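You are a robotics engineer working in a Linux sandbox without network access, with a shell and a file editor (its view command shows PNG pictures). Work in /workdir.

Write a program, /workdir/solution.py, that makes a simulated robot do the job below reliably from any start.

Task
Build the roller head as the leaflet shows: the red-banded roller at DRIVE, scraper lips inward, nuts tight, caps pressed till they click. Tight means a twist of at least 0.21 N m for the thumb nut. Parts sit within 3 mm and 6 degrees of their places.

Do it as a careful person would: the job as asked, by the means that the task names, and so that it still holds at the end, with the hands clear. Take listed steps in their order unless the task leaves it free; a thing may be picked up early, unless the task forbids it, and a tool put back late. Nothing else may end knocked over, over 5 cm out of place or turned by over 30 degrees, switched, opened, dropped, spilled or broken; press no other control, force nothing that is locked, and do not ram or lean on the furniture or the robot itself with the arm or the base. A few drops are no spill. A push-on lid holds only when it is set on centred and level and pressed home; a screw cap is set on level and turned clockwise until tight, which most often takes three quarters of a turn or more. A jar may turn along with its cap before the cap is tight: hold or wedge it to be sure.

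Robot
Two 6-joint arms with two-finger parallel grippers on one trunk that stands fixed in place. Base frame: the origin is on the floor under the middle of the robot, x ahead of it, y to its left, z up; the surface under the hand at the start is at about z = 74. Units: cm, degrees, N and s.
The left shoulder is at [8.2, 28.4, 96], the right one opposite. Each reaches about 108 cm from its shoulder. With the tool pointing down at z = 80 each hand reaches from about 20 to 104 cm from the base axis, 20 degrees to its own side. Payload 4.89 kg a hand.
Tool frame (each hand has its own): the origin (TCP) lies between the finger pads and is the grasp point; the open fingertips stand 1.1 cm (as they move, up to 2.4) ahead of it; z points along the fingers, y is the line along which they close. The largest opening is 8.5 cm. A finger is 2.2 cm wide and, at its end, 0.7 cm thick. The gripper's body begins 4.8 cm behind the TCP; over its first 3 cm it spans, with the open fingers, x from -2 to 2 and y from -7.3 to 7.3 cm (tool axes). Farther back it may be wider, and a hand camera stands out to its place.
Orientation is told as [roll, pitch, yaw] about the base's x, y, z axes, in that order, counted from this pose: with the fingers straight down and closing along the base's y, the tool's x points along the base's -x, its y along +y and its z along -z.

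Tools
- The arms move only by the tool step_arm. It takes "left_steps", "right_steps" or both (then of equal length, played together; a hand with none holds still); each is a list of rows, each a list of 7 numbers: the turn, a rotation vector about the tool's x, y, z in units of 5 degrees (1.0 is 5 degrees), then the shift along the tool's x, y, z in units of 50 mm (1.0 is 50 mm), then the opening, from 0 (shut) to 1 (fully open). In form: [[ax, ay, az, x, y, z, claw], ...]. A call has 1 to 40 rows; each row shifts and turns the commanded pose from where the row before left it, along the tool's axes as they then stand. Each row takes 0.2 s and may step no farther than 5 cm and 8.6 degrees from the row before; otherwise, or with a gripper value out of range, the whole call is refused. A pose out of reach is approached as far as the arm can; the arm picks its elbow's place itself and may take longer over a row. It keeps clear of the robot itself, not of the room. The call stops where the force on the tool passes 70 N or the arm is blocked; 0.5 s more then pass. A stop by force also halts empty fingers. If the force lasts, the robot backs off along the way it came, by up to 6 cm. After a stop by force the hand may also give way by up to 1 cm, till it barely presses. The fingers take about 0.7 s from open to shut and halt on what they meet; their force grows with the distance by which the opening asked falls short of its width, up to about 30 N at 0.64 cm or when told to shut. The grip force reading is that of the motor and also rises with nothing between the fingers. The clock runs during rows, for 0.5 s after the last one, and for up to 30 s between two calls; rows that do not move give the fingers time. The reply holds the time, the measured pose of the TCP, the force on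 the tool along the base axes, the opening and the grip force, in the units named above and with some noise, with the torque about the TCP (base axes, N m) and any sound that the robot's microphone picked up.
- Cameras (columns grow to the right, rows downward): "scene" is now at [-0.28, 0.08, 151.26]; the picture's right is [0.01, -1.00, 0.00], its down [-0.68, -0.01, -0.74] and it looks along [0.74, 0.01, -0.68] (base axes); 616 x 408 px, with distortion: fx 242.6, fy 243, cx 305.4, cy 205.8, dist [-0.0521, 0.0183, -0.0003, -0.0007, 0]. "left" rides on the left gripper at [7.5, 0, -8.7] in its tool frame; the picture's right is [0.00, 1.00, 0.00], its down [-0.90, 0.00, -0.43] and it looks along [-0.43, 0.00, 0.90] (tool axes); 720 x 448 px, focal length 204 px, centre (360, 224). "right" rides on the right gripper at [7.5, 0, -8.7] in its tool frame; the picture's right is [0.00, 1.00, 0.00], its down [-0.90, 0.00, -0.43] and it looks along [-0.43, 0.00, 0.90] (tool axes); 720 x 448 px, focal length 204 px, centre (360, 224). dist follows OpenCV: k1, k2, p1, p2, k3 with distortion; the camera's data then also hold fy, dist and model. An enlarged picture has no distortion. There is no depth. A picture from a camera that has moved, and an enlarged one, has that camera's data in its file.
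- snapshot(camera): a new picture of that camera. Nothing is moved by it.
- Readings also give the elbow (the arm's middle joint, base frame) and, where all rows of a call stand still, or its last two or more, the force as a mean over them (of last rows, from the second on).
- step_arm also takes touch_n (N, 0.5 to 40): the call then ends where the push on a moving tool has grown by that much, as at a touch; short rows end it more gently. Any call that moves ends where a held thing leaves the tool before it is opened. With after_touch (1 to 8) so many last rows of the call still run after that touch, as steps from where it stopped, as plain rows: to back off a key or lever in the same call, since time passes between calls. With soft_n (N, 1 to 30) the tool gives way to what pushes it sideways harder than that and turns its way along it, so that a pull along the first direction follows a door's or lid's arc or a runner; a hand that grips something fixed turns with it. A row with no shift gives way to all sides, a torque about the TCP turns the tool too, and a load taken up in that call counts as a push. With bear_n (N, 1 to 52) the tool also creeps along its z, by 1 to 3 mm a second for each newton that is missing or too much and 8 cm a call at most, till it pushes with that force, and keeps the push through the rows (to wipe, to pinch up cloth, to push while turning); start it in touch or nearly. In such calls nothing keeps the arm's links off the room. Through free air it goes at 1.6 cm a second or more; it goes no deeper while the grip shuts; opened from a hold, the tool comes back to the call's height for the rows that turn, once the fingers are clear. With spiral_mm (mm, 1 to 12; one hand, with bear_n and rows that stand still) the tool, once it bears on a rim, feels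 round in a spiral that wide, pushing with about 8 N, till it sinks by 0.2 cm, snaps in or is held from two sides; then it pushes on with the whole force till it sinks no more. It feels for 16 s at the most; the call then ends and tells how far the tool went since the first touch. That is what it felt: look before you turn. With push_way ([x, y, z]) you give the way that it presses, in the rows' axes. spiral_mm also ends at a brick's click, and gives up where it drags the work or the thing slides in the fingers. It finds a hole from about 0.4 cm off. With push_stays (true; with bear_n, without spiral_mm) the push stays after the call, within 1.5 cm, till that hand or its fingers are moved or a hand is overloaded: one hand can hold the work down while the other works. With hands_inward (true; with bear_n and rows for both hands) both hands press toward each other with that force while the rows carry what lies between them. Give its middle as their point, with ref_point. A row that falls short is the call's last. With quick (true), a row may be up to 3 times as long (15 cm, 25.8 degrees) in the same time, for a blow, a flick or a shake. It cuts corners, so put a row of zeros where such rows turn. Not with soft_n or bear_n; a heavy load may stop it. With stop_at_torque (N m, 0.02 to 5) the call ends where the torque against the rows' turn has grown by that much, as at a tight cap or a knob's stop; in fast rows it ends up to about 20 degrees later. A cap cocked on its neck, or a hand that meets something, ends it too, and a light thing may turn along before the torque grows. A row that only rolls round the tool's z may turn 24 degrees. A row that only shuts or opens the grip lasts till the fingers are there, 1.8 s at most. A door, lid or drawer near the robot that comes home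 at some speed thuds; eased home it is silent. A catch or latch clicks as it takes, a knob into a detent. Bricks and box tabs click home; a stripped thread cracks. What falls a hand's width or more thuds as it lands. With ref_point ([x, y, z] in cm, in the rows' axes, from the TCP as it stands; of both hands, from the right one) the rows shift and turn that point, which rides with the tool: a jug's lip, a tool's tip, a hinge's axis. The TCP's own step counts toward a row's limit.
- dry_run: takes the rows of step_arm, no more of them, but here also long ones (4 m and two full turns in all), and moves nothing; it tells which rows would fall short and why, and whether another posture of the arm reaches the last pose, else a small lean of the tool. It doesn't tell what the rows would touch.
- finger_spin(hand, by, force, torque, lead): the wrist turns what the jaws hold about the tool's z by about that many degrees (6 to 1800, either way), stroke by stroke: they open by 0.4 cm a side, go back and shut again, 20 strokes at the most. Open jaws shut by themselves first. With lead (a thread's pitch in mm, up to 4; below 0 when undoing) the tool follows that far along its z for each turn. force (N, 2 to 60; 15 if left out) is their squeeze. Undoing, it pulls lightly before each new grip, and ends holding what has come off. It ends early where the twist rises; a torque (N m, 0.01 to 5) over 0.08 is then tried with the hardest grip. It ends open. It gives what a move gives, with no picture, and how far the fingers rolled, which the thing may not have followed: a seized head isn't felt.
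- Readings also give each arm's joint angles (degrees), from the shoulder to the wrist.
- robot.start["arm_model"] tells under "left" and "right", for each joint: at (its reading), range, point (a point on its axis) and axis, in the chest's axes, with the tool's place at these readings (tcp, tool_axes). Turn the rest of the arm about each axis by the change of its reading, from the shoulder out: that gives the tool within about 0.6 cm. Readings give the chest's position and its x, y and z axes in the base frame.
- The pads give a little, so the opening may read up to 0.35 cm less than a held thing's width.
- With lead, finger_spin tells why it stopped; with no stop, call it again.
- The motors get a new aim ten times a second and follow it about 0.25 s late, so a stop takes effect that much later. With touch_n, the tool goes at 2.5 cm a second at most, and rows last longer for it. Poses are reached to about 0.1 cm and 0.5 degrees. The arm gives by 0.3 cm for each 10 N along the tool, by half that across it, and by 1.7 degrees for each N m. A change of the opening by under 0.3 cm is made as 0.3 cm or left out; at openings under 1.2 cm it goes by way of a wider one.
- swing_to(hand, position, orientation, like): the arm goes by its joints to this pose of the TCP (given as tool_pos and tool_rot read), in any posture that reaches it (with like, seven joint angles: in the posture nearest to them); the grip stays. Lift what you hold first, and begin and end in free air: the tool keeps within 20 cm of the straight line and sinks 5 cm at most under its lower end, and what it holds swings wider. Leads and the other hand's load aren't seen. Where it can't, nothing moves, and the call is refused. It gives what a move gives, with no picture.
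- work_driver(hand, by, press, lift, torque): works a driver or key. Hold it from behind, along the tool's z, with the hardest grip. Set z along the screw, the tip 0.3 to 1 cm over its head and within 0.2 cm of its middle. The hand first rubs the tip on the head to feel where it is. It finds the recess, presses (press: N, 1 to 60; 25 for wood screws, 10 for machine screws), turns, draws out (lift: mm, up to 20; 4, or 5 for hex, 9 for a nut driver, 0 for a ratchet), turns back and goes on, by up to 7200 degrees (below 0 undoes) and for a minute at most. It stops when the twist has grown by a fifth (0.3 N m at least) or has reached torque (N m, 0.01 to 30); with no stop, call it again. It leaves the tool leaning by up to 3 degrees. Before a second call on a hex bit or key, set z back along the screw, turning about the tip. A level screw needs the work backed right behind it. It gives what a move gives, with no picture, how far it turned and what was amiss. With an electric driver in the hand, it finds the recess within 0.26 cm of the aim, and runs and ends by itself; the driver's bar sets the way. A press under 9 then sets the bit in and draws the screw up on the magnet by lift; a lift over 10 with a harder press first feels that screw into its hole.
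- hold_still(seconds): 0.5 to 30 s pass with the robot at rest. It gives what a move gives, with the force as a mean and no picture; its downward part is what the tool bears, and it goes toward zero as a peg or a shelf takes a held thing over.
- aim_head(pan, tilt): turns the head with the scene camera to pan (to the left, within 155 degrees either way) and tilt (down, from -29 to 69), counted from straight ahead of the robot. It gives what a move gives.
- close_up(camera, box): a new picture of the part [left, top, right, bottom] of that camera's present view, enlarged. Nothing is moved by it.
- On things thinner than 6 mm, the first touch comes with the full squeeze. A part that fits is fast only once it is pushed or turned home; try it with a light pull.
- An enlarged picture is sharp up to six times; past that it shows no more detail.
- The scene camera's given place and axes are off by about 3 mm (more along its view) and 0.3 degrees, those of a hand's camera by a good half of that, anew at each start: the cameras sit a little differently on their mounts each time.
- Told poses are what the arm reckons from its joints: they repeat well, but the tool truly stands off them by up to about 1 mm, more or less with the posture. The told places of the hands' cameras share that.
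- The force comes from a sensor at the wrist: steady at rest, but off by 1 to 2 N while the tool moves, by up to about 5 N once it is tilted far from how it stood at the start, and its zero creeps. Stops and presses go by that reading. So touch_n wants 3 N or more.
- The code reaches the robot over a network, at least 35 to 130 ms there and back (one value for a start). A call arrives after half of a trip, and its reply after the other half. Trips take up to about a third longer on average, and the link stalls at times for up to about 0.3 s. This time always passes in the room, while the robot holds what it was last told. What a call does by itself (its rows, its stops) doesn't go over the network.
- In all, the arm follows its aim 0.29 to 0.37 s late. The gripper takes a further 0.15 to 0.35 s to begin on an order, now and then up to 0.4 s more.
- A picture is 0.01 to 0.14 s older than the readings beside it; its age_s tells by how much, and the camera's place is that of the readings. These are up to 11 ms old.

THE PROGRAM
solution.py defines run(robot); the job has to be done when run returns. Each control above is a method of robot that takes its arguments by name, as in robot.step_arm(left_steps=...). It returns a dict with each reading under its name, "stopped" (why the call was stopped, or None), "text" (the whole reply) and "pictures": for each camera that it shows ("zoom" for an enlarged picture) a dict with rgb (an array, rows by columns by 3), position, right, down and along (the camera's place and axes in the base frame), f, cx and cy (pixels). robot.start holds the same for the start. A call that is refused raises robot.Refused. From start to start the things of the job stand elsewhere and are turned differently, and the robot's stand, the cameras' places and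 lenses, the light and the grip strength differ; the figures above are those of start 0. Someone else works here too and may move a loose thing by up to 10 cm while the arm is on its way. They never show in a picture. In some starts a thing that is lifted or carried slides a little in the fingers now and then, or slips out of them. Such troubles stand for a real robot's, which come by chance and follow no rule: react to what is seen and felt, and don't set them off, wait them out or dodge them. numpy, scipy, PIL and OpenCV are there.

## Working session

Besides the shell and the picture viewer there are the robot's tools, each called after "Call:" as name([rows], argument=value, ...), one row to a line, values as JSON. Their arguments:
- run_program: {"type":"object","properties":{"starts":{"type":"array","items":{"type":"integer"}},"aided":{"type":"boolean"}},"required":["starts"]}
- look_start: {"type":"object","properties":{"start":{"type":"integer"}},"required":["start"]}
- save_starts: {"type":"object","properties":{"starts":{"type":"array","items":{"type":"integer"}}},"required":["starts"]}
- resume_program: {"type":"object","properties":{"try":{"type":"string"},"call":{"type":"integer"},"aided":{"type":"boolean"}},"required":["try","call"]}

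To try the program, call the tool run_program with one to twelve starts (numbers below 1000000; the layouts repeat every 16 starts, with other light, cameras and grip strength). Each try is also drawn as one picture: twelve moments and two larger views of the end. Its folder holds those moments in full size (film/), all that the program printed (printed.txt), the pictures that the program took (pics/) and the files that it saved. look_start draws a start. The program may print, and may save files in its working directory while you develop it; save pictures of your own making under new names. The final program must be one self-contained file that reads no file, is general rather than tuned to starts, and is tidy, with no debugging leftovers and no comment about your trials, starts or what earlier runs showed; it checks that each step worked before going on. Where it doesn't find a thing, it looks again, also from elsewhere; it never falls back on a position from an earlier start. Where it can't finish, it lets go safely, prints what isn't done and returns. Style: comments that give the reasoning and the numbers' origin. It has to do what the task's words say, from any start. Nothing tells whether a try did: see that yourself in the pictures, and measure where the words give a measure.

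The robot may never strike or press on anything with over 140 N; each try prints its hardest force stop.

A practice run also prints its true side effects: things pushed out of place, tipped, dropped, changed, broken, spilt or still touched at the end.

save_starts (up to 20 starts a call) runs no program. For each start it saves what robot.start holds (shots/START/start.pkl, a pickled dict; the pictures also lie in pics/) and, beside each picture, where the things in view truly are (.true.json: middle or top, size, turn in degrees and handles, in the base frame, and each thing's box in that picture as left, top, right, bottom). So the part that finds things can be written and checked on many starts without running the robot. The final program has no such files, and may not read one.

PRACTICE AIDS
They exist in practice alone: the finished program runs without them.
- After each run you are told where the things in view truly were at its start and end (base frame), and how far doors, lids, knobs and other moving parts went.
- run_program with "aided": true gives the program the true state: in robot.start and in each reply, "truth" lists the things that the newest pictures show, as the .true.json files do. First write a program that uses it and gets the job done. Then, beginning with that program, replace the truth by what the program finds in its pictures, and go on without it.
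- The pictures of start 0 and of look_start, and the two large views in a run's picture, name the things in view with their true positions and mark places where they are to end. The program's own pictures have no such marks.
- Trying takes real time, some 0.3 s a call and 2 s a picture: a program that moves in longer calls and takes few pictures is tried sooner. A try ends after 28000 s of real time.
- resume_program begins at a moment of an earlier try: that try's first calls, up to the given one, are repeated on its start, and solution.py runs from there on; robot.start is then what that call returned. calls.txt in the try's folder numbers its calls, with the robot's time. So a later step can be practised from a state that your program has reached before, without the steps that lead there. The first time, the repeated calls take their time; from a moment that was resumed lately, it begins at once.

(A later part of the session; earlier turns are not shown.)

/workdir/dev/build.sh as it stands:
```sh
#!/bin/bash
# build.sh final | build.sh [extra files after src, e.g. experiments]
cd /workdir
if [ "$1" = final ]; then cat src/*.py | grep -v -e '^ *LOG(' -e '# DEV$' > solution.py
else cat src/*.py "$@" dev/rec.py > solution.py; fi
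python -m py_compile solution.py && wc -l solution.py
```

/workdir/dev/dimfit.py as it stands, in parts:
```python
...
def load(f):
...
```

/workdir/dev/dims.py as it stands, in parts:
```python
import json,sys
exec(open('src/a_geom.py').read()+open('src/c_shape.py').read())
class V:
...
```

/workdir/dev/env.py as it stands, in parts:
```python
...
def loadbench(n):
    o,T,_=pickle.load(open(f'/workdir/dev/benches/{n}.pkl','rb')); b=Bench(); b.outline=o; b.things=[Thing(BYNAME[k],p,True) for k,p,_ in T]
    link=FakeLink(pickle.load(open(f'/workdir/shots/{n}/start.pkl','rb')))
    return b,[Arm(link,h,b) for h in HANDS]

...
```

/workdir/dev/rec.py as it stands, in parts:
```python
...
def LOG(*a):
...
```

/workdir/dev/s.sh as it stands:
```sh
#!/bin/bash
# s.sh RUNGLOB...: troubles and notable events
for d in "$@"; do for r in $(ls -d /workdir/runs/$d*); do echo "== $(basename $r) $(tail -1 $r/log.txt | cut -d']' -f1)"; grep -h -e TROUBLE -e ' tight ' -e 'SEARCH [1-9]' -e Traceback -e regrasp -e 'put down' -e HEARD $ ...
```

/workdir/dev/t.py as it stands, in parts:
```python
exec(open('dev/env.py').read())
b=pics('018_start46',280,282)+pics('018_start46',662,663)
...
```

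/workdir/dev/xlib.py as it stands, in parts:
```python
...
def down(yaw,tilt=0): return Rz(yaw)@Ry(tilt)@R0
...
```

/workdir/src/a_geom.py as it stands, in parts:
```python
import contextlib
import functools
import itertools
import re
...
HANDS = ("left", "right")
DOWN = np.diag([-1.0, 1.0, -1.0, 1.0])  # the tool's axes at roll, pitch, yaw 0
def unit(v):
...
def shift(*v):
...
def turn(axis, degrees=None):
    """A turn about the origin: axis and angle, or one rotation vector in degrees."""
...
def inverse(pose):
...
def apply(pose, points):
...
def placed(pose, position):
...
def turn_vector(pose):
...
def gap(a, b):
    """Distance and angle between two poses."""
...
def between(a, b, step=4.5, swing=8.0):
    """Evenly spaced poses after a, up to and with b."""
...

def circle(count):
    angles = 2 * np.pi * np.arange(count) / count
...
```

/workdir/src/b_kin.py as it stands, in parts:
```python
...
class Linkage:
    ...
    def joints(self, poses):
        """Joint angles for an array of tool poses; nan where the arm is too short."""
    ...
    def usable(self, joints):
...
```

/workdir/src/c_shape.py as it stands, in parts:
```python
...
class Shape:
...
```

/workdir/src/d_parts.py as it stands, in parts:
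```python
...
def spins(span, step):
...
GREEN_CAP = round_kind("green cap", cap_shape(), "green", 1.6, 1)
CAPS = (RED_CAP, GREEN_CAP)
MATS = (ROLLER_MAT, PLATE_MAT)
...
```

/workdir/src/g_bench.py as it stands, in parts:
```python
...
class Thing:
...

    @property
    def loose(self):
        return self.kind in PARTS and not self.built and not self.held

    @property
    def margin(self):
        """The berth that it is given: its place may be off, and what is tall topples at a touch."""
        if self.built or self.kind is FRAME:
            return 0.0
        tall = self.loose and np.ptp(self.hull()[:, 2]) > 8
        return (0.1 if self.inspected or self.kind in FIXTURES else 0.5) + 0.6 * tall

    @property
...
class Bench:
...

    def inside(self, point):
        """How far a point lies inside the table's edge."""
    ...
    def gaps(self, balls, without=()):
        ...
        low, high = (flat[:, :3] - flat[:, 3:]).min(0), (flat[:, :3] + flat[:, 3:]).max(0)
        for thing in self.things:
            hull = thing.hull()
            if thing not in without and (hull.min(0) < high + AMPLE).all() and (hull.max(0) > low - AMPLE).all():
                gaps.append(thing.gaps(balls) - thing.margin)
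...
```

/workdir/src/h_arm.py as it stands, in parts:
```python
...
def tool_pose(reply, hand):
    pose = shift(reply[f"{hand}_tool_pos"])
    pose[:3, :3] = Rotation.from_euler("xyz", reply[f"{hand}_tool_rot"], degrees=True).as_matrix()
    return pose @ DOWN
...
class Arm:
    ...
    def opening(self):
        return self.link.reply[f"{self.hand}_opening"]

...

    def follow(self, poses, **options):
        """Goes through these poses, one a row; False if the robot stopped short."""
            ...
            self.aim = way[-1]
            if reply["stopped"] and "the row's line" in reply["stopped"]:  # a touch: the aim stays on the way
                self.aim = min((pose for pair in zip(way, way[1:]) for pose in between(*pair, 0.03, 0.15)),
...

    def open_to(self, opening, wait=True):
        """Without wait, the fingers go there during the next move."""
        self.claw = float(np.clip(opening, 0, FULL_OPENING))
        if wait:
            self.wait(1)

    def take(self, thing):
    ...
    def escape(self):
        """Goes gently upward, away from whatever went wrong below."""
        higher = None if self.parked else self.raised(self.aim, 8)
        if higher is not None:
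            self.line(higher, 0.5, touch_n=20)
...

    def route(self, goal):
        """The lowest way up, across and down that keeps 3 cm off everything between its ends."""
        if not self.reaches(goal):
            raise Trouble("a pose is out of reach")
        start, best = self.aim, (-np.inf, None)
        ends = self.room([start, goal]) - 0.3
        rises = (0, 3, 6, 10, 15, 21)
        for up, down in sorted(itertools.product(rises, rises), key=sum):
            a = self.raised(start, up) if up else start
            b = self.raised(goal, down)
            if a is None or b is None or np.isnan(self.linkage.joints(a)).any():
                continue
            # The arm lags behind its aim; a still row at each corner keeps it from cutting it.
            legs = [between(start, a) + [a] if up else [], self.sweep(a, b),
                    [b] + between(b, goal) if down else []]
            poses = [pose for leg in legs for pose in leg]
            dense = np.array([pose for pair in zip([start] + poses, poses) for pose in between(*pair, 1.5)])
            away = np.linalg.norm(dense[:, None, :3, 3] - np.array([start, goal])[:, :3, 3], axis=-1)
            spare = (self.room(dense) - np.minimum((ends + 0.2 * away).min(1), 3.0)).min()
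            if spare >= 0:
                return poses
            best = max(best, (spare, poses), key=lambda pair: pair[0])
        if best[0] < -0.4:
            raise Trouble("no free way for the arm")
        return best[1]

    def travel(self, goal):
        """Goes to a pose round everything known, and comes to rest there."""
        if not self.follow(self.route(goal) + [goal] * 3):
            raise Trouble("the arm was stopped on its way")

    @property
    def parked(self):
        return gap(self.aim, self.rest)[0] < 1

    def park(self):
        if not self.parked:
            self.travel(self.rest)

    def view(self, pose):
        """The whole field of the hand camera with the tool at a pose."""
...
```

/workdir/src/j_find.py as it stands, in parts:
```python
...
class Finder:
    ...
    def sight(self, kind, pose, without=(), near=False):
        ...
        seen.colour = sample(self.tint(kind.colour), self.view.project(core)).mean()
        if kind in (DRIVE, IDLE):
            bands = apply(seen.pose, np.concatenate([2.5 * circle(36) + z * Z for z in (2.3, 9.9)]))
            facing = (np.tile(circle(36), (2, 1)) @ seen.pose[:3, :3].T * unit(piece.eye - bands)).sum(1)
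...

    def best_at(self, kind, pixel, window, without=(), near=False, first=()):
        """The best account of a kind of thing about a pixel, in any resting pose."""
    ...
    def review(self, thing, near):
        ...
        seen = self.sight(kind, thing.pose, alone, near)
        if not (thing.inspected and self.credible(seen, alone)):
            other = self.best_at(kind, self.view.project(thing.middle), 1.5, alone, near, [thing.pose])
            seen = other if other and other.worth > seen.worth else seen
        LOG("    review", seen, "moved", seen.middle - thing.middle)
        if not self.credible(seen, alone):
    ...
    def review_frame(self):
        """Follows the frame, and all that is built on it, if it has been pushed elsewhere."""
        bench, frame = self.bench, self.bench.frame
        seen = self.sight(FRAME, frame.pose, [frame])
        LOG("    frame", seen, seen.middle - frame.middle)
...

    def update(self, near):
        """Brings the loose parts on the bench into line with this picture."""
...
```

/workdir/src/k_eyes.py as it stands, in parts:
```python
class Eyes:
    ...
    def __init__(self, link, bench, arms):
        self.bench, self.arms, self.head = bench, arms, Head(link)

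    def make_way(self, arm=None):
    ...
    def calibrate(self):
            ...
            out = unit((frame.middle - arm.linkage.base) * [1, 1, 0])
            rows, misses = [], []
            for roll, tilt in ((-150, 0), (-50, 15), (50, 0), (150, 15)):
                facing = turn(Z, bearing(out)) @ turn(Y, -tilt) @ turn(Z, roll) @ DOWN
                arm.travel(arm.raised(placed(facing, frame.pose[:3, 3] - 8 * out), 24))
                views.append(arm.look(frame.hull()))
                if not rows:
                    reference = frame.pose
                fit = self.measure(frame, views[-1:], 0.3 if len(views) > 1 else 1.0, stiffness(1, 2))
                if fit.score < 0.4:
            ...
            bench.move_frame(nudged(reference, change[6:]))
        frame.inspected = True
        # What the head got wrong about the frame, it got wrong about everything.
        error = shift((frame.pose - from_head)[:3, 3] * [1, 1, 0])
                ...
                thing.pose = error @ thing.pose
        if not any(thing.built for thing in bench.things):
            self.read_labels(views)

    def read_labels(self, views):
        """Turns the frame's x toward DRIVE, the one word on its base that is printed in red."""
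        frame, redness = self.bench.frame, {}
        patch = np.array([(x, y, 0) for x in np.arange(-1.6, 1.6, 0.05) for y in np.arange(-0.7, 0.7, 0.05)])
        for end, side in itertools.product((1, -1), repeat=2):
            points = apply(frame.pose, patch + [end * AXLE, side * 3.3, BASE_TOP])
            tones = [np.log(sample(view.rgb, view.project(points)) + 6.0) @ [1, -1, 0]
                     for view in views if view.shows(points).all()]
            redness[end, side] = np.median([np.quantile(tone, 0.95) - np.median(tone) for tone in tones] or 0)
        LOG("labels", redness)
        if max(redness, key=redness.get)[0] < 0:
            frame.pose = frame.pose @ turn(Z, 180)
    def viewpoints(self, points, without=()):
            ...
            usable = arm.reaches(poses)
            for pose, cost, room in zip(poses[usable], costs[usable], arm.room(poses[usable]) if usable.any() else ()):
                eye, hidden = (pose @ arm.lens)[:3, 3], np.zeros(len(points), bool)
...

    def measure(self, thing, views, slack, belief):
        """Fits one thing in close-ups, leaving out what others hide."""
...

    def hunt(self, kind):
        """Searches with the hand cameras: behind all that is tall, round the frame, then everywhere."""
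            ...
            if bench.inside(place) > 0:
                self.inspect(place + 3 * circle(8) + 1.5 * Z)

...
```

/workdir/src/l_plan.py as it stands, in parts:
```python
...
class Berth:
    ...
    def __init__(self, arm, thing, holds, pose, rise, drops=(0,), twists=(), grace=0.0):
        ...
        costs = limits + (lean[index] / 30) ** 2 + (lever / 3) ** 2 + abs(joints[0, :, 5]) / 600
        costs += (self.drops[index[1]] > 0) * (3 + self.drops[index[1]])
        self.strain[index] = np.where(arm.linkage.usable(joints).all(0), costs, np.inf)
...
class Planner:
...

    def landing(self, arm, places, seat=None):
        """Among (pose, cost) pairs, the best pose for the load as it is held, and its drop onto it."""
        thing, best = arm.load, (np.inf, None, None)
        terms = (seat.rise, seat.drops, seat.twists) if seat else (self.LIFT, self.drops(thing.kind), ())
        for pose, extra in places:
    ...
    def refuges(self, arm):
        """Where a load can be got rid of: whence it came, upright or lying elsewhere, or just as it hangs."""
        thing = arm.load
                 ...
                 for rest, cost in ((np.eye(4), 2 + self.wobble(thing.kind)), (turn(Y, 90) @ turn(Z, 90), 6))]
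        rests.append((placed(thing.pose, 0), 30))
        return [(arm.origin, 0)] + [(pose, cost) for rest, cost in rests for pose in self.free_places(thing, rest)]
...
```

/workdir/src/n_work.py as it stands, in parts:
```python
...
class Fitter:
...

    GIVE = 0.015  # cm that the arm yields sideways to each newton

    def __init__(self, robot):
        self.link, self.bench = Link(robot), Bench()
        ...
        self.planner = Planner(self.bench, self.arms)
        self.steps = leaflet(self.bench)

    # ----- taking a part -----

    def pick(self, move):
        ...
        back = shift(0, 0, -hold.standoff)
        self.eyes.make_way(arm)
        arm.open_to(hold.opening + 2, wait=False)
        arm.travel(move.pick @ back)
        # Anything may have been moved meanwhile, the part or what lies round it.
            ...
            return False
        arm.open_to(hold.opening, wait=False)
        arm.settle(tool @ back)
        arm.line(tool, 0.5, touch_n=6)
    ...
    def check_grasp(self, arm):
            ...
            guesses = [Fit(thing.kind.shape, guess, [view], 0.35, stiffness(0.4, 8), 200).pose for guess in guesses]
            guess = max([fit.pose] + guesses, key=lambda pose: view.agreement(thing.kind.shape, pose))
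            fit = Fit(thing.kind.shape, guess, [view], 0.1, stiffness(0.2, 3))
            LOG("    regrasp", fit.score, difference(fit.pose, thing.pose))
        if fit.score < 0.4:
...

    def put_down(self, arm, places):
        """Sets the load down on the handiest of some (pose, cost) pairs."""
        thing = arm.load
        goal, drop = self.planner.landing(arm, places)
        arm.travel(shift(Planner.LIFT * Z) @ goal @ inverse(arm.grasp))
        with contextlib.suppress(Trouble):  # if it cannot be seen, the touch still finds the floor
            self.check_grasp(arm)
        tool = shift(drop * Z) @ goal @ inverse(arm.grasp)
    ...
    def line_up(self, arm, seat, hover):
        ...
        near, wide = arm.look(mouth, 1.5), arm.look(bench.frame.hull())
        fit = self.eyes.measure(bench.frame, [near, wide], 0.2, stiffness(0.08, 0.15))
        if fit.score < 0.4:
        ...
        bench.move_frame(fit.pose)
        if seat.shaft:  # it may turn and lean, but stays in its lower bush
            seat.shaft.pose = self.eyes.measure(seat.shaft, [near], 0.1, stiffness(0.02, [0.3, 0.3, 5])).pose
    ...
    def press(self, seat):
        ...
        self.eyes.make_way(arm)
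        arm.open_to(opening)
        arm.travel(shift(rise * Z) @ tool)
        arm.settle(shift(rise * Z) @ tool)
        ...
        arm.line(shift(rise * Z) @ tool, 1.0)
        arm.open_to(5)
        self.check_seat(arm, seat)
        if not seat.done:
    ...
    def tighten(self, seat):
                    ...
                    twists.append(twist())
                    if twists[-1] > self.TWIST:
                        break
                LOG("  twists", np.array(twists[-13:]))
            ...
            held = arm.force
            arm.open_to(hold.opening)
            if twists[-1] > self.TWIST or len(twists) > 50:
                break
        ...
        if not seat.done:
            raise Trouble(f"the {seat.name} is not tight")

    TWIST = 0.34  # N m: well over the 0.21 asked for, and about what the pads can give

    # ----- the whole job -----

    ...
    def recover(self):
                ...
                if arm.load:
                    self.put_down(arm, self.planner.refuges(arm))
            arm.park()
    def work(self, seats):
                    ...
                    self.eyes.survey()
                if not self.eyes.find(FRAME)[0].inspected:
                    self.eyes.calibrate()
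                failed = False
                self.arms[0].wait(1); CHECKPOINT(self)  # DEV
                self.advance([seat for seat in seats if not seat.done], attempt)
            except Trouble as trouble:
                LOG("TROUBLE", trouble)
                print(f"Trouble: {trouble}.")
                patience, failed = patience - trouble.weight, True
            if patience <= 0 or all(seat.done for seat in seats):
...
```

View /workdir/dev/a.png

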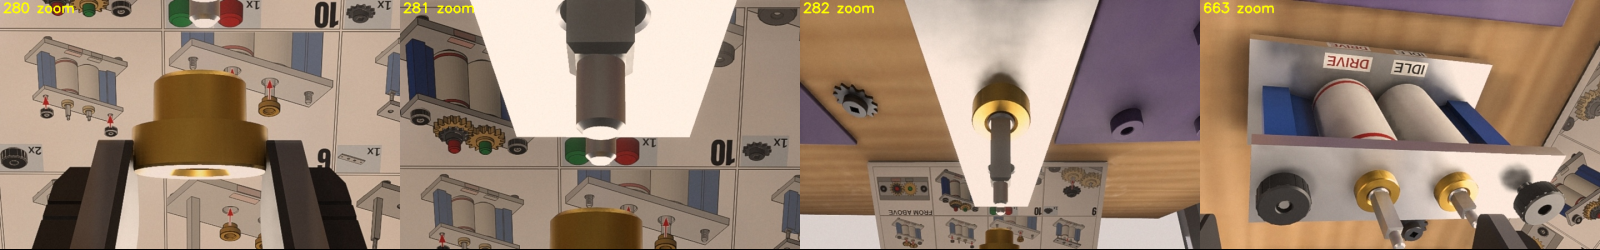

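```bash
cd /workdir; cp -r src dev/src_c4; python - <<'E'
import re
def sub(path,a,b,count=1):
    s=open(path).read(); assert s.count(a)>=1,(path,a); open(path,'w').write(s.replace(a,b,count))
def between_(path,a,b,new):
    s=open(path).read(); i=s.index(a); j=s.index(b,i); open(path,'w').write(s[:i]+new+s[j:])
P='src/h_arm.py'
between_(P,'    def follow(self, poses','            if reply["stopped"] and "the row','''    def rows(self, poses):
        """Rows that lead through some poses, and the aim before and after each.

        The robot takes shifts to 0.1 mm, so each row starts where the rounded ones truly lead.
        """
        rows, way = [], [self.aim]
        for goal in poses:
            for pose in between(way[-1], goal, 4.9, 8.4):
                step = inverse(way[-1]) @ pose
                vector, offset = turn_vector(step).round(1), step[:3, 3].round(2)
                rows.append(np.r_[vector / 5, offset / 5, self.claw / FULL_OPENING].tolist())
                way.append(way[-1] @ placed(turn(vector), offset))
        return rows, way

    def follow(self, poses, **options):
        """Goes through these poses, one a row; False if the robot stopped short."""
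        rows, aims = self.rows(poses)
        for first in range(0, len(rows), 40):
            way = aims[first:first + 41]
            reply = self.link.call("step_arm", **{f"{self.hand}_steps": rows[first:first + 40]}, **options)
            self.aim = way[-1]
''')
sub(P,'''    def open_to(self, opening, wait=True):
        """Without wait, the fingers go there during the next move."""
        self.claw = float(np.clip(opening, 0, FULL_OPENING))
        if wait:
            self.wait(1)
''','''    def open_to(self, opening):
        self.claw = float(np.clip(opening, 0, FULL_OPENING))
        self.wait(1)

    def spread(self, opening):
        """Sets the empty fingers for the next task, higher up if they lack the room here."""
        opening = round(min(opening, FULL_OPENING), 1)
        if abs(opening - self.claw) < 0.1:
            return
        for rise in (0, 4, 8, 14):
            pose = self.raised(self.aim, rise)
            if pose is not None and self.gaps([pose], opening).min() > 0.8:
                if rise:
                    self.travel(pose)
                break
        self.open_to(opening)
''')
sub(P,'''        higher = None if self.parked else self.raised(self.aim, 8)
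        if higher is not None:''','''        higher = self.raised(self.aim, 8)
        if higher is not None and self.room([self.aim])[0] < 2.5:''')
between_(P,'    def route(self, goal)','    @property\n    def parked','''    def route(self, goal):
        """The lowest way up, across and down that keeps 3 cm off everything between its ends."""
        if not self.reaches(goal):
            raise Trouble("a pose is out of reach")
        ends, rises = np.array([self.aim, goal]), (0, 3, 6, 10, 15, 21)
        rooms = self.room(ends) - 0.3

        def spare(way):
            """The room beyond what is wanted, which is less near a tight end."""
            poses = filled(way)
            away = np.linalg.norm(poses[:, None, :3, 3] - ends[:, :3, 3], axis=-1)
            return min(0, (self.room(poses) - np.minimum((rooms + 0.2 * away).min(1), 3.0)).min())

        @functools.lru_cache(maxsize=None)
        def climb(end, rise):
            """The roomiest way up from an end: straight, or after a step aside."""
            best = (-np.inf, None)
            for aside in np.concatenate([[0 * Z], 1.5 * circle(8), 6 * circle(8)]):
                foot = shift(aside) @ ends[end]
                way = [self.raised(foot, height) for height in rises if 0 < height <= rise] or [foot]
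                if all(pose is not None and self.reaches(pose) for pose in way + [foot] * aside.any()):
                    # The arm lags behind its aim; a still row at each corner keeps it from cutting it.
                    way = [ends[end], *[foot] * 2 * aside.any(), *way, way[-1]]
                    best = max(best, (spare(way), way), key=lambda pair: pair[0])
                if best[0] == 0:
                    break
            return best

        best = (-np.inf, None)
        for heights in sorted(itertools.product(rises, rises), key=sum):
            (first, up), (last, down) = map(climb, (0, 1), heights)
            if min(first, last) > best[0] + 0.05:
                across = self.sweep(up[-1], down[-1])
                way = up[1:] + across + down[-2::-1]
                best = max(best, (min(first, spare(up[-1:] + across), last), way), key=lambda pair: pair[0])
            if best[0] == 0:
                break
        if best[1] is None or self.room(filled(best[1])).min() < min(0.4, *rooms):
            raise Trouble("no free way for the arm")
        return best[1]

    def travel(self, goal):
        """Goes to a pose round everything known, feeling its way where it is tight."""
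        poses = self.route(goal) + [goal] * 2
        tight = [self.room(filled(pair)).min() < 0.8 for pair in zip([self.aim] + poses, poses)]
        for careful, stretch in itertools.groupby(zip(tight, poses), key=lambda pair: pair[0]):
            if not self.follow([pose for _, pose in stretch], **{"touch_n": 12} if careful else {}):
                raise Trouble("the arm was stopped on its way")

''')
sub('src/a_geom.py','''def circle(count):''','''def filled(way):
    """The poses of a way, with more between them, at most 1.5 cm apart."""
    return np.array([way[0]] + [pose for pair in zip(way, way[1:]) for pose in between(*pair, 1.5)])


def circle(count):''')
sub('src/a_geom.py','import contextlib\n','import contextlib\nimport copy\n')

# assembly
s=open('src/c_shape.py').read().rstrip('\n')+'''


class Group:
    """Shapes that move as one, each with its pose in the group's axes."""

    spacing = 0.15

    def __init__(self, members):
        self.members = members

    def seen_from(self, eye):
        points, tangents = [], []
        for shape, pose in self.members:
            stride = max(1, round(self.spacing / shape.spacing))
            own = shape.seen_from(apply(inverse(pose), eye))
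            points.append(apply(pose, own[0][::stride]))
            tangents.append(own[1][::stride] @ pose[:3, :3].T)
        points, tangents = np.concatenate(points), np.concatenate(tangents)
        for shape, pose in self.members:
            keep = ~shape.hides(apply(inverse(pose), points), apply(inverse(pose), eye))
            points, tangents = points[keep], tangents[keep]
        return points, tangents


'''
open('src/c_shape.py','w').write(s)
sub('src/g_bench.py','''    def inside(self, point):''','''    @property
    def standing(self):
        """The frame and all that is built on it."""
        return [self.frame] + [thing for thing in self.things if thing.built]

    def assembly(self):
        """All that stands as one thing, since the parts soon hide most of the frame."""
        kind, back = copy.copy(FRAME), inverse(self.frame.pose)
        kind.shape = Group([(thing.kind.shape, back @ thing.pose) for thing in self.standing])
        return Thing(kind, self.frame.pose)

    def inside(self, point):''')
sub('src/g_bench.py','''        for thing in self.things:
            if thing.built or thing.kind is FRAME:
                thing.pose = change @ thing.pose''','''        for thing in self.standing:
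            thing.pose = change @ thing.pose''')

P='src/j_find.py'
between_(P,'        if kind in (DRIVE, IDLE):\n            bands','    def best_at','''        if kind in ROLLERS and self.banded(seen.pose, piece) == (kind is IDLE):
            seen.colour = 0.0
        return seen

    @staticmethod
    def banded(pose, view):
        """Whether a roller is redder at its bands than 1 cm nearer its middle; None if they are hidden."""
        out, heights = np.tile(circle(36), (2, 1)), np.repeat([2.3, 9.9], 36)[:, None]
        points = apply(pose, 2.5 * out + heights * Z)
        shown = ((out @ pose[:3, :3].T * unit(view.eye - points)).sum(1) > 0.3) & view.shows(points)
        if shown.sum() < 6:
            return None
        inward = np.sign(6.1 - heights[shown]) * [1.0, -0.3, -0.15, 0, 0.15, 0.3]
        pixels = view.project(points[shown, None] + inward[..., None] * pose[:3, 2])
        tones = np.log(sample(view.rgb, pixels) + 6.0) @ [1, -1, 0]
        LOG("     red", round(np.median(tones.max(1) - tones[:, 0]), 2))
        return np.median(tones.max(1) - tones[:, 0]) > 0.15

''')
between_(P,'        if not (thing.inspected and self.credible(seen, alone)):','        LOG("    review"','''        # A long thing also matches itself a good way along, so a poor match is sought farther off.
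        for window in (1.5, 0.7 * kind.radius)[:1 + (kind.radius > 4)]:
            if seen.score < 0.65 or not self.credible(seen, alone) or window == 1.5 and not thing.inspected:
                other = self.best_at(kind, self.view.project(thing.middle), window, alone, near,
                                     [thing.pose, seen.pose])
                seen = other if other and other.worth > seen.worth else seen
''')
between_(P,'        bench, frame = self.bench, self.bench.frame\n        seen = self.sight(FRAME','    def update','''        bench, frame, whole = self.bench, self.bench.frame, self.bench.assembly()
        seen = self.sight(whole.kind, frame.pose, bench.standing)
        LOG("    frame", seen, seen.middle - frame.middle)
        if not frame.inspected or seen.score < 0.42 or gap(seen.pose, frame.pose)[0] > 1.5:
            seen = self.best_at(whole.kind, self.view.project(frame.middle), 12, bench.standing, first=[frame.pose])
            if seen and seen.score > 0.42:
                bench.move_frame(min(seen.pose @ spins(360, 180), key=lambda pose: gap(pose, frame.pose)[1]))
                frame.inspected = False

''')
sub('src/d_parts.py','CAPS = (RED_CAP, GREEN_CAP)','ROLLERS = (DRIVE, IDLE)\nCAPS = (RED_CAP, GREEN_CAP)')
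for f in ('src/l_plan.py',):
    s=open(f).read().replace('in (DRIVE, IDLE)','in ROLLERS'); open(f,'w').write(s)

P='src/k_eyes.py'
sub(P,'''self.bench, self.arms, self.head = bench, arms, Head(link)''','''self.bench, self.arms, self.head = bench, arms, Head(link)
        self.calibrated = False''')
sub(P,'''                arm.travel(arm.raised(placed(facing, frame.pose[:3, 3] - 8 * out), 24))
''','''                pose = arm.raised(placed(facing, frame.pose[:3, 3] - 8 * out), 24)
                if pose is None:
                    continue
                arm.travel(pose)
''')
sub(P,'''            rows, misses = [], []
''','''            rows, misses, reference = [], [], frame.pose
''')
sub(P,'''                if not rows:
                    reference = frame.pose
''','')
sub(P,'        frame.inspected = True\n','        frame.inspected = self.calibrated = True\n')
sub(P,'''        if not any(thing.built for thing in bench.things):
            self.read_labels(views)
''','''        self.read_labels(views)

    def follow_frame(self, attempt):
        """Measures the frame anew from near, after it has been pushed."""
        bench = self.bench
        arm = self.approach(apply(bench.frame.pose, 4 * circle(8) + (STUD_TOP + 3) * Z), bench.standing, attempt)
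        fit = self.measure(bench.assembly(), [arm.look(bench.frame.hull(), 2)], 1.0,
                           stiffness([1, 1, 0.03], [0.05, 0.05, 2]), bench.standing)
        if fit.score < 0.4:
            raise Trouble("the frame is not where the head saw it")
        bench.move_frame(fit.pose)
        bench.frame.inspected = True
''')
between_(P,'    def measure(self','    def hunt','''    def measure(self, thing, views, slack, belief, without=()):
        """Fits one thing in close-ups, leaving out what others hide."""
        others = [(other.kind.shape, other.pose) for other in self.bench.things
                  if other not in (thing, *without) and other.kind not in FIXTURES
                  and np.linalg.norm(other.middle - thing.middle) < other.kind.radius + thing.kind.radius + 8]
        views = [View(view.rgb, view.pose, view.focal, view.centre, view.blockers + others) for view in views]
        # A wide pull can draw a thing that has not moved onto the wrong edges, so a narrow one competes.
        fit = max((Fit(thing.kind.shape, thing.pose, views, pull, belief) for pull in (0.05, slack)),
                  key=lambda fit: fit.score)
        LOG(f"    measure {thing.kind.name} score {fit.score:.2f} share {fit.share:.2f} mm/deg", difference(fit.pose, thing.pose) * [10, 10, 10, 1, 1, 1])
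        return fit

    def approach(self, points, without=(), attempt=0):
        """Brings a hand camera over some points, from another side at each attempt; gives its arm."""
        chosen = []
        for arm, pose in self.viewpoints(points, without):
            if all(gap(pose, other)[1] > 60 for _, other in chosen):
                chosen.append((arm, pose))
        if not chosen:
            raise Trouble("a place cannot be looked at from near")
        arm, pose = chosen[attempt % len(chosen)]
        self.make_way(arm)
        arm.spread(FULL_OPENING)
        arm.travel(pose)
        return arm

    def inspect(self, points, without=(), attempt=0):
        self.glance(self.approach(points, without, attempt), points.mean(0))

''')
sub(P,'''                self.inspect(place + 3 * circle(8) + 1.5 * Z)''','''                with contextlib.suppress(Trouble):
                    self.inspect(place + 3 * circle(8) + 1.5 * Z)''')
sub(P,'''arm.room(poses[usable]) if usable.any() else ()):''','''arm.gaps(poses[usable], FULL_OPENING).min(0) if usable.any() else ()):''')

P='src/l_plan.py'
sub(P,'''        costs += (self.drops''','''        costs += 25 * ramp(lever, 3.5, 5) * (kind in ROLLERS)  # too heavy to be held out by its shaft
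        costs += (self.drops''')
sub(P,'''    def landing(self, arm, places, seat=None):''','''    def landing(self, arm, places, seat=None, drops=None):''')
sub(P,'''(self.LIFT, self.drops(thing.kind), ())''','''(self.LIFT, drops or self.drops(thing.kind), ())''')
sub(P,'''        rests.append((placed(thing.pose, 0), 30))''','''        rests += [(placed(spin @ DOWN @ arm.grasp, 0), 30) for spin in spins(360, 90)]''')
sub(P,'''upright or lying elsewhere, or just as it hangs.''','''upright or lying elsewhere, or just anyhow.''')

P='src/n_work.py'
sub(P,'''        arm.open_to(hold.opening + 2, wait=False)
''','''        wide = round(min(hold.opening + 2, FULL_OPENING), 1)  # so that the fingers hide less
        arm.spread(wide if arm.gaps([move.pick @ back], wide).min() > 1 else hold.opening)
''')
sub(P,'''        arm.open_to(hold.opening, wait=False)
        arm.settle(tool @ back)''','''        arm.open_to(hold.opening)
        arm.settle(tool @ back)''')
between_(P,'            guess = max([fit.pose] + guesses','            LOG("    regrasp"','''            guesses.sort(key=lambda pose: -view.agreement(thing.kind.shape, pose))
            rival = max((Fit(thing.kind.shape, guess, [view], 0.1, stiffness(0.2, 3)) for guess in guesses[:6]),
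                        key=lambda fit: fit.score)
            fit = rival if rival.score > fit.score + 0.1 else fit
''')
sub(P,'''    def put_down(self, arm, places):''','''    def put_down(self, arm, places, drops=None):''')
sub(P,'''self.planner.landing(arm, places)''','''self.planner.landing(arm, places, drops=drops)''')
sub(P,'''self.put_down(arm, self.planner.refuges(arm))''','''self.put_down(arm, self.planner.refuges(arm), (0, 0.4, 1, 2, 3))''')
between_(P,'        fit = self.eyes.measure(bench.frame, [near, wide]','        if seat.shaft:','''        if self.eyes.measure(bench.assembly(), [wide], 0.2, stiffness(0.08, 0.15), bench.standing).score < 0.4:
            bench.frame.inspected = False
            raise Trouble("the frame has moved")
        fit = self.eyes.measure(bench.frame, [near, wide], 0.2, stiffness(0.08, 0.15))
        if fit.score > 0.45:  # else too little of it shows to better what is known
            bench.move_frame(fit.pose)
''')
sub(P,'''        arm.open_to(opening)
        arm.travel(shift(rise''','''        arm.spread(opening)
        arm.travel(shift(rise''')
sub(P,'''        arm.open_to(5)
''','''        arm.spread(5)
''')
sub(P,'''        arm.open_to(hold.opening, wait=False)
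        arm.travel(tool(bearings[0])''','''        arm.spread(hold.opening)
        arm.travel(tool(bearings[0])''')
sub(P,'''                    if twists[-1] > self.TWIST:
''','''                    if tight():
''')
sub(P,'''            if twists[-1] > self.TWIST or len(twists) > 50:''','''            if tight() or len(twists) > 50:''')
sub(P,'''        self.eyes.make_way(arm)
        arm.spread(hold.opening)
        arm.travel(tool(''','''        def tight():
            """One reading is good to 0.03 N m and may be a jolt, so two have to agree."""
            return sorted(twists)[-2] > self.TWIST

        self.eyes.make_way(arm)
        arm.spread(hold.opening)
        arm.travel(tool(''')
sub(P,'''
    TWIST = 0.34  # N m: well over the 0.21 asked for, and about what the pads can give
''','')
sub(P,'''    GIVE = 0.015  # cm that the arm yields sideways to each newton
''','''    GIVE = 0.015  # cm that the arm yields sideways to each newton
    TWIST = 0.3  # N m: well over the 0.21 asked for, and about what the pads can give
''')
sub(P,'''                if not self.eyes.find(FRAME)[0].inspected:
                    self.eyes.calibrate()
''','''                frame, = self.eyes.find(FRAME)
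                if not self.eyes.calibrated:
                    self.eyes.calibrate()
                elif not frame.inspected:
                    self.eyes.follow_frame(attempt)
''')
sub(P,'''            except Trouble as trouble:
                LOG("TROUBLE", trouble)
                print(f"Trouble: {trouble}.")
                patience, failed = patience - trouble.weight, True''','''            except Exception as trouble:  # whatever it was, the hands must be got clear
                LOG("TROUBLE", trouble, "" if isinstance(trouble, Trouble) else _tb.format_exc())
                if str(trouble) not in self.told: print(f"Trouble: {trouble}."); self.told.add(str(trouble))  # DEV
                patience, failed = patience - getattr(trouble, "weight", 1), True''')
sub(P,'''        self.steps = leaflet(self.bench)
''','''        self.steps = leaflet(self.bench)
        self.told = set()  # DEV
''')
E
grep -n "wait=False" src/*.py; dev/build.sh
```

```text
2601 solution.py
```

```bash
cd /workdir; python - <<'E'
def sub(path,a,b,count=1):
    s=open(path).read(); assert s.count(a)>=1,(path,a); open(path,'w').write(s.replace(a,b,count))
sub('src/h_arm.py','''        higher = self.raised(self.aim, 8)
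''','''        if not self.load and self.claw < self.opening - 0.3:  # shut on something that is not to come along
            self.open_to(self.opening + 2 * SPARE)
        higher = self.raised(self.aim, 8)
''')
E
cat > dev/dry.py <<'E'
# kinematic dry run of the whole job on the stored benches: dry.py N...
exec(open('dev/env.py').read())
import types, traceback as _tb
V=os.environ.get('V')
def CHECKPOINT(f): pass
EV=[]
def LOG(*a):
    if V and (V=='2' or a[0] in('MOVE','TROUBLE','STROKES')): print(*a)
    if a[0] in('MOVE','TROUBLE','STROKES'): EV.append(a)
class Fake:
    class Refused(Exception): pass
    def __init__(s,start): s.start=start; s.r={k:v for k,v in start.items() if k!='pictures'}; s.p={h:tool_pose(start,h) for h in HANDS}; s.width=0; s.slow=0; s.minroom=9
    def aim_head(s,**k): return s.r
    def snapshot(s,**k): return s.start
    def step_arm(s,**k):
        r=dict(s.r); r['stopped']=None; r.pop('heard',None)
        for h in HANDS:
            for row in k.get(h+'_steps',()):
                row=np.array(row)
                if np.linalg.norm(row[:3])*5>8.6 or np.linalg.norm(row[3:6])>1: raise s.Refused('far')
                s.p[h]=s.p[h]@placed(turn(row[:3]*5),row[3:6]*5); r[h+'_opening']=row[6]*8.5 if row[6] else s.width; r['t']+=.2
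                if np.isnan(F.arms[HANDS.index(h)].linkage.joints(s.p[h])).any(): print('UNREACHABLE',s.p[h][:3,3])
            r[h+'_tool_pos']=s.p[h][:3,3]; r[h+'_tool_rot']=Rotation.from_matrix((s.p[h]@DOWN)[:3,:3]).as_euler('xyz',degrees=True)
        if k.get('touch_n')==12: s.slow+=1
        if k.get('touch_n')==15 and s.width==0: r['heard']='snap'
        s.r=r; return r
Eyes.survey=lambda s:s.make_way()
def _gl(s,arm,p):
    for t in s.bench.things:
        if np.linalg.norm(t.middle-p)<8: t.inspected=True
Eyes.glance=_gl
Eyes.measure=lambda s,t,*a,**k: types.SimpleNamespace(pose=t.pose,score=.8)
Arm.look=lambda *a,**k:None
_pick,_tight,_press,_low=Fitter.pick,Fitter.tighten,Fitter.press,Fitter.lower
def pick(s,m): s.link.robot.width=m.hold.width; return _pick(s,m)
def tight(s,seat):
    s.link.robot.width=2.8; s.TWIST=-1
    try: _tight(s,seat)
    except Trouble as t:
        if 'not tight' not in str(t): raise
    seat.done=True; seat.part.pose=seat.pose()
def press(s,seat): s.link.robot.width=0; _press(s,seat)
Fitter.pick,Fitter.tighten,Fitter.press=pick,tight,press
for n in map(int,sys.argv[1:]):
    b,_=loadbench(n); R=Fake(pickle.load(open(f'/workdir/shots/{n}/start.pkl','rb'))); F=Fitter(R); F.bench.things,F.bench.outline=b.things,b.outline; F.eyes.calibrated=True
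    EV.clear(); t=time.time(); print('==',n,end=' '); F.build()
    print('   t%.0f cpu%.0f slow%d'%(R.r['t'],time.time()-t,R.slow),'troubles',sum(e[0]=='TROUBLE' for e in EV),[f'{e[1]}:{e[4]}{"" if e[3] else " relay"}' for e in EV if e[0]=='MOVE' and (e[4]>7 or not e[3])],[f'{e[2]:.0f}/{np.ptp(e[4])}' for e in EV if e[0]=='STROKES'])
E
export OPENBLAS_NUM_THREADS=1; (python dev/dry.py 0 1 2 3 4 5 6 7 > dev/d1.txt 2>&1 &  python dev/dry.py 8 9 10 11 12 13 14 15 > dev/d2.txt 2>&1; wait); cat dev/d1.txt dev/d2.txt | cut -c1-250
```

```text
== 0 Trouble: can't multiply sequence by non-int of type 'numpy.bool'.
Traceback (most recent call last):
  File "/workdir/dev/dry.py", line 46, in <module>
    EV.clear(); t=time.time(); print('==',n,end=' '); F.build()
                                                      ~~~~~~~^^
  File "/workdir/src/n_work.py", line 379, in build
    self.recover()
    ~~~~~~~~~~~~^^
  File "/workdir/src/n_work.py", line 347, in recover
    arm.park()
    ~~~~~~~~^^
  File "/workdir/src/h_arm.py", line 256, in park
    self.travel(self.rest)
    ~~~~~~~~~~~^^^^^^^^^^^
  File "/workdir/src/h_arm.py", line 244, in travel
    poses = self.route(goal) + [goal] * 2
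            ~~~~~~~~~~^^^^^^
  File "/workdir/src/h_arm.py", line 231, in route
    (first, up), (last, down) = map(climb, (0, 1), heights)
    ^^^^^^^^^^^^^^^^^^^^^^^^^
  File "/workdir/src/h_arm.py", line 221, in climb
    if all(pose is not None and self.reaches(pose) for pose in way + [foot] * aside.any()):
                                                                     ~~~~~~~^~~~~~~~~~~~~
TypeError: can't multiply sequence by non-int of type 'numpy.bool'
== 8 Trouble: can't multiply sequence by non-int of type 'numpy.bool'.
Traceback (most recent call last):
  File "/workdir/dev/dry.py", line 46, in <module>
    EV.clear(); t=time.time(); print('==',n,end=' '); F.build()
                                                      ~~~~~~~^^
  File "/workdir/src/n_work.py", line 379, in build
    self.recover()
    ~~~~~~~~~~~~^^
  File "/workdir/src/n_work.py", line 347, in recover
    arm.park()
    ~~~~~~~~^^
  File "/workdir/src/h_arm.py", line 256, in park
    self.travel(self.rest)
    ~~~~~~~~~~~^^^^^^^^^^^
  File "/workdir/src/h_arm.py", line 244, in travel
    poses = self.route(goal) + [goal] * 2
            ~~~~~~~~~~^^^^^^
  File "/workdir/src/h_arm.py", line 231, in route
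    (first, up), (last, down) = map(climb, (0, 1), heights)
    ^^^^^^^^^^^^^^^^^^^^^^^^^
  File "/workdir/src/h_arm.py", line 221, in climb
    if all(pose is not None and self.reaches(pose) for pose in way + [foot] * aside.any()):
                                                                     ~~~~~~~^~~~~~~~~~~~~
TypeError: can't multiply sequence by non-int of type 'numpy.bool'
```

```bash
cd /workdir; cat > dev/ed.py <<'E'
def sub(path,a,b,count=1):
    path='/workdir/src/'+path; s=open(path).read(); assert s.count(a)>=1,(path,a); open(path,'w').write(s.replace(a,b,count))
def btw(path,a,b,new):
    path='/workdir/src/'+path; s=open(path).read(); i=s.index(a); j=s.index(b,i); open(path,'w').write(s[:i]+new+s[j:])
E
python - <<'E'
exec(open('/workdir/dev/ed.py').read())
btw('h_arm.py','            for aside in np.concatenate','                if best[0] == 0:','''            for far, way in [(0, Z), *itertools.product((1.5, 6), circle(8))]:
                foot = shift(far * way) @ ends[end]
                # The arm lags behind its aim; a still row at each corner keeps it from cutting it.
                poses = [foot, foot] if far else []
                poses += [self.raised(foot, height) for height in rises if 0 < height <= rise]
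                if all(pose is not None and self.reaches(pose) for pose in poses):
                    poses = [ends[end], *poses, *poses[-1:]]
                    best = max(best, (spare(poses), poses), key=lambda pair: pair[0])
''')
sub('h_arm.py','''            if min(first, last) > best[0] + 0.05:
''','''            if min(first, last) > best[0] + 0.05 and np.isfinite(self.linkage.joints(up[-1])).all():
''')
E
export OPENBLAS_NUM_THREADS=1; (python dev/dry.py 0 1 2 3 4 5 6 7 > dev/d1.txt 2>&1 &  python dev/dry.py 8 9 10 11 12 13 14 15 > dev/d2.txt 2>&1; wait); cat dev/d1.txt dev/d2.txt | cut -c1-250
```

```text
== 0 The roller head is built.
   t435 cpu21 slow5 troubles 0 [] ['0/240', '0/240']
== 1 The roller head is built.
   t437 cpu51 slow4 troubles 0 ['idle roller:12.8 relay'] ['0/240', '10/152']
== 2 The roller head is built.
   t409 cpu12 slow3 troubles 0 ['drive roller:11.7'] ['0/240', '0/240']
== 3 The roller head is built.
   t444 cpu16 slow3 troubles 0 ['drive roller:2.3 relay', 'scraper:0.3 relay'] ['0/240', '10/168']
== 4 The roller head is built.
   t397 cpu10 slow3 troubles 0 ['scraper:9.1'] ['0/240', '10/104']
== 5 Trouble: no bush is to be seen.
Not done: bush at the IDLE end, nut at the DRIVE end, nut at the IDLE end, gear at the IDLE end, gear at the DRIVE end, sprocket at the DRIVE end, red cap at the DRIVE end, green cap at the IDLE end.
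   t439 cpu13 slow3 troubles 3 ['drive roller:2.2 relay'] []
== 6 The roller head is built.
   t425 cpu26 slow4 troubles 0 ['scraper:0.3 relay', 'scraper:10.6', 'bush:7.3'] ['10/136', '10/64']
== 7 The roller head is built.
   t451 cpu16 slow3 troubles 0 ['idle roller:3.6 relay', 'scraper:8.5'] ['0/240', '0/240']
== 8 The roller head is built.
   t443 cpu23 slow7 troubles 0 ['scraper:0.2 relay', 'sprocket:7.1'] ['0/240', '10/128']
== 9 The roller head is built.
   t453 cpu12 slow3 troubles 0 ['scraper:0.1 relay'] ['0/240', '10/160']
== 10 The roller head is built.
   t437 cpu18 slow2 troubles 0 ['scraper:0.3 relay'] ['0/240', '20/72']
== 11 The roller head is built.
   t434 cpu11 slow3 troubles 0 ['drive roller:7.4', 'scraper:8.0'] ['0/240', '20/64']
== 12 The roller head is built.
   t438 cpu14 slow3 troubles 0 ['scraper:6.2 relay'] ['0/240', '20/136']
== 13 The roller head is built.
   t478 cpu15 slow4 troubles 0 ['idle roller:8.8', 'plate:27.4 relay', 'bush:7.9 relay', 'gear:7.5'] ['0/240', '20/72']
== 14 The roller head is built.
   t439 cpu14 slow2 troubles 0 ['bush:8.4 relay', 'bush:8.8', 'green cap:12.5'] ['0/240', '20/112']
== 15 The roller head is built.
   t445 cpu11 slow4 troubles 0 ['scraper:0.1 relay'] ['0/240', '10/136']
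```

```bash
cd /workdir; dev/build.sh; df -h /workdir | tail -1; du -sh runs
```

```text
2604 solution.py
/dev/vda        252G  3.6G   78G   5% /
2.2G	runs
```

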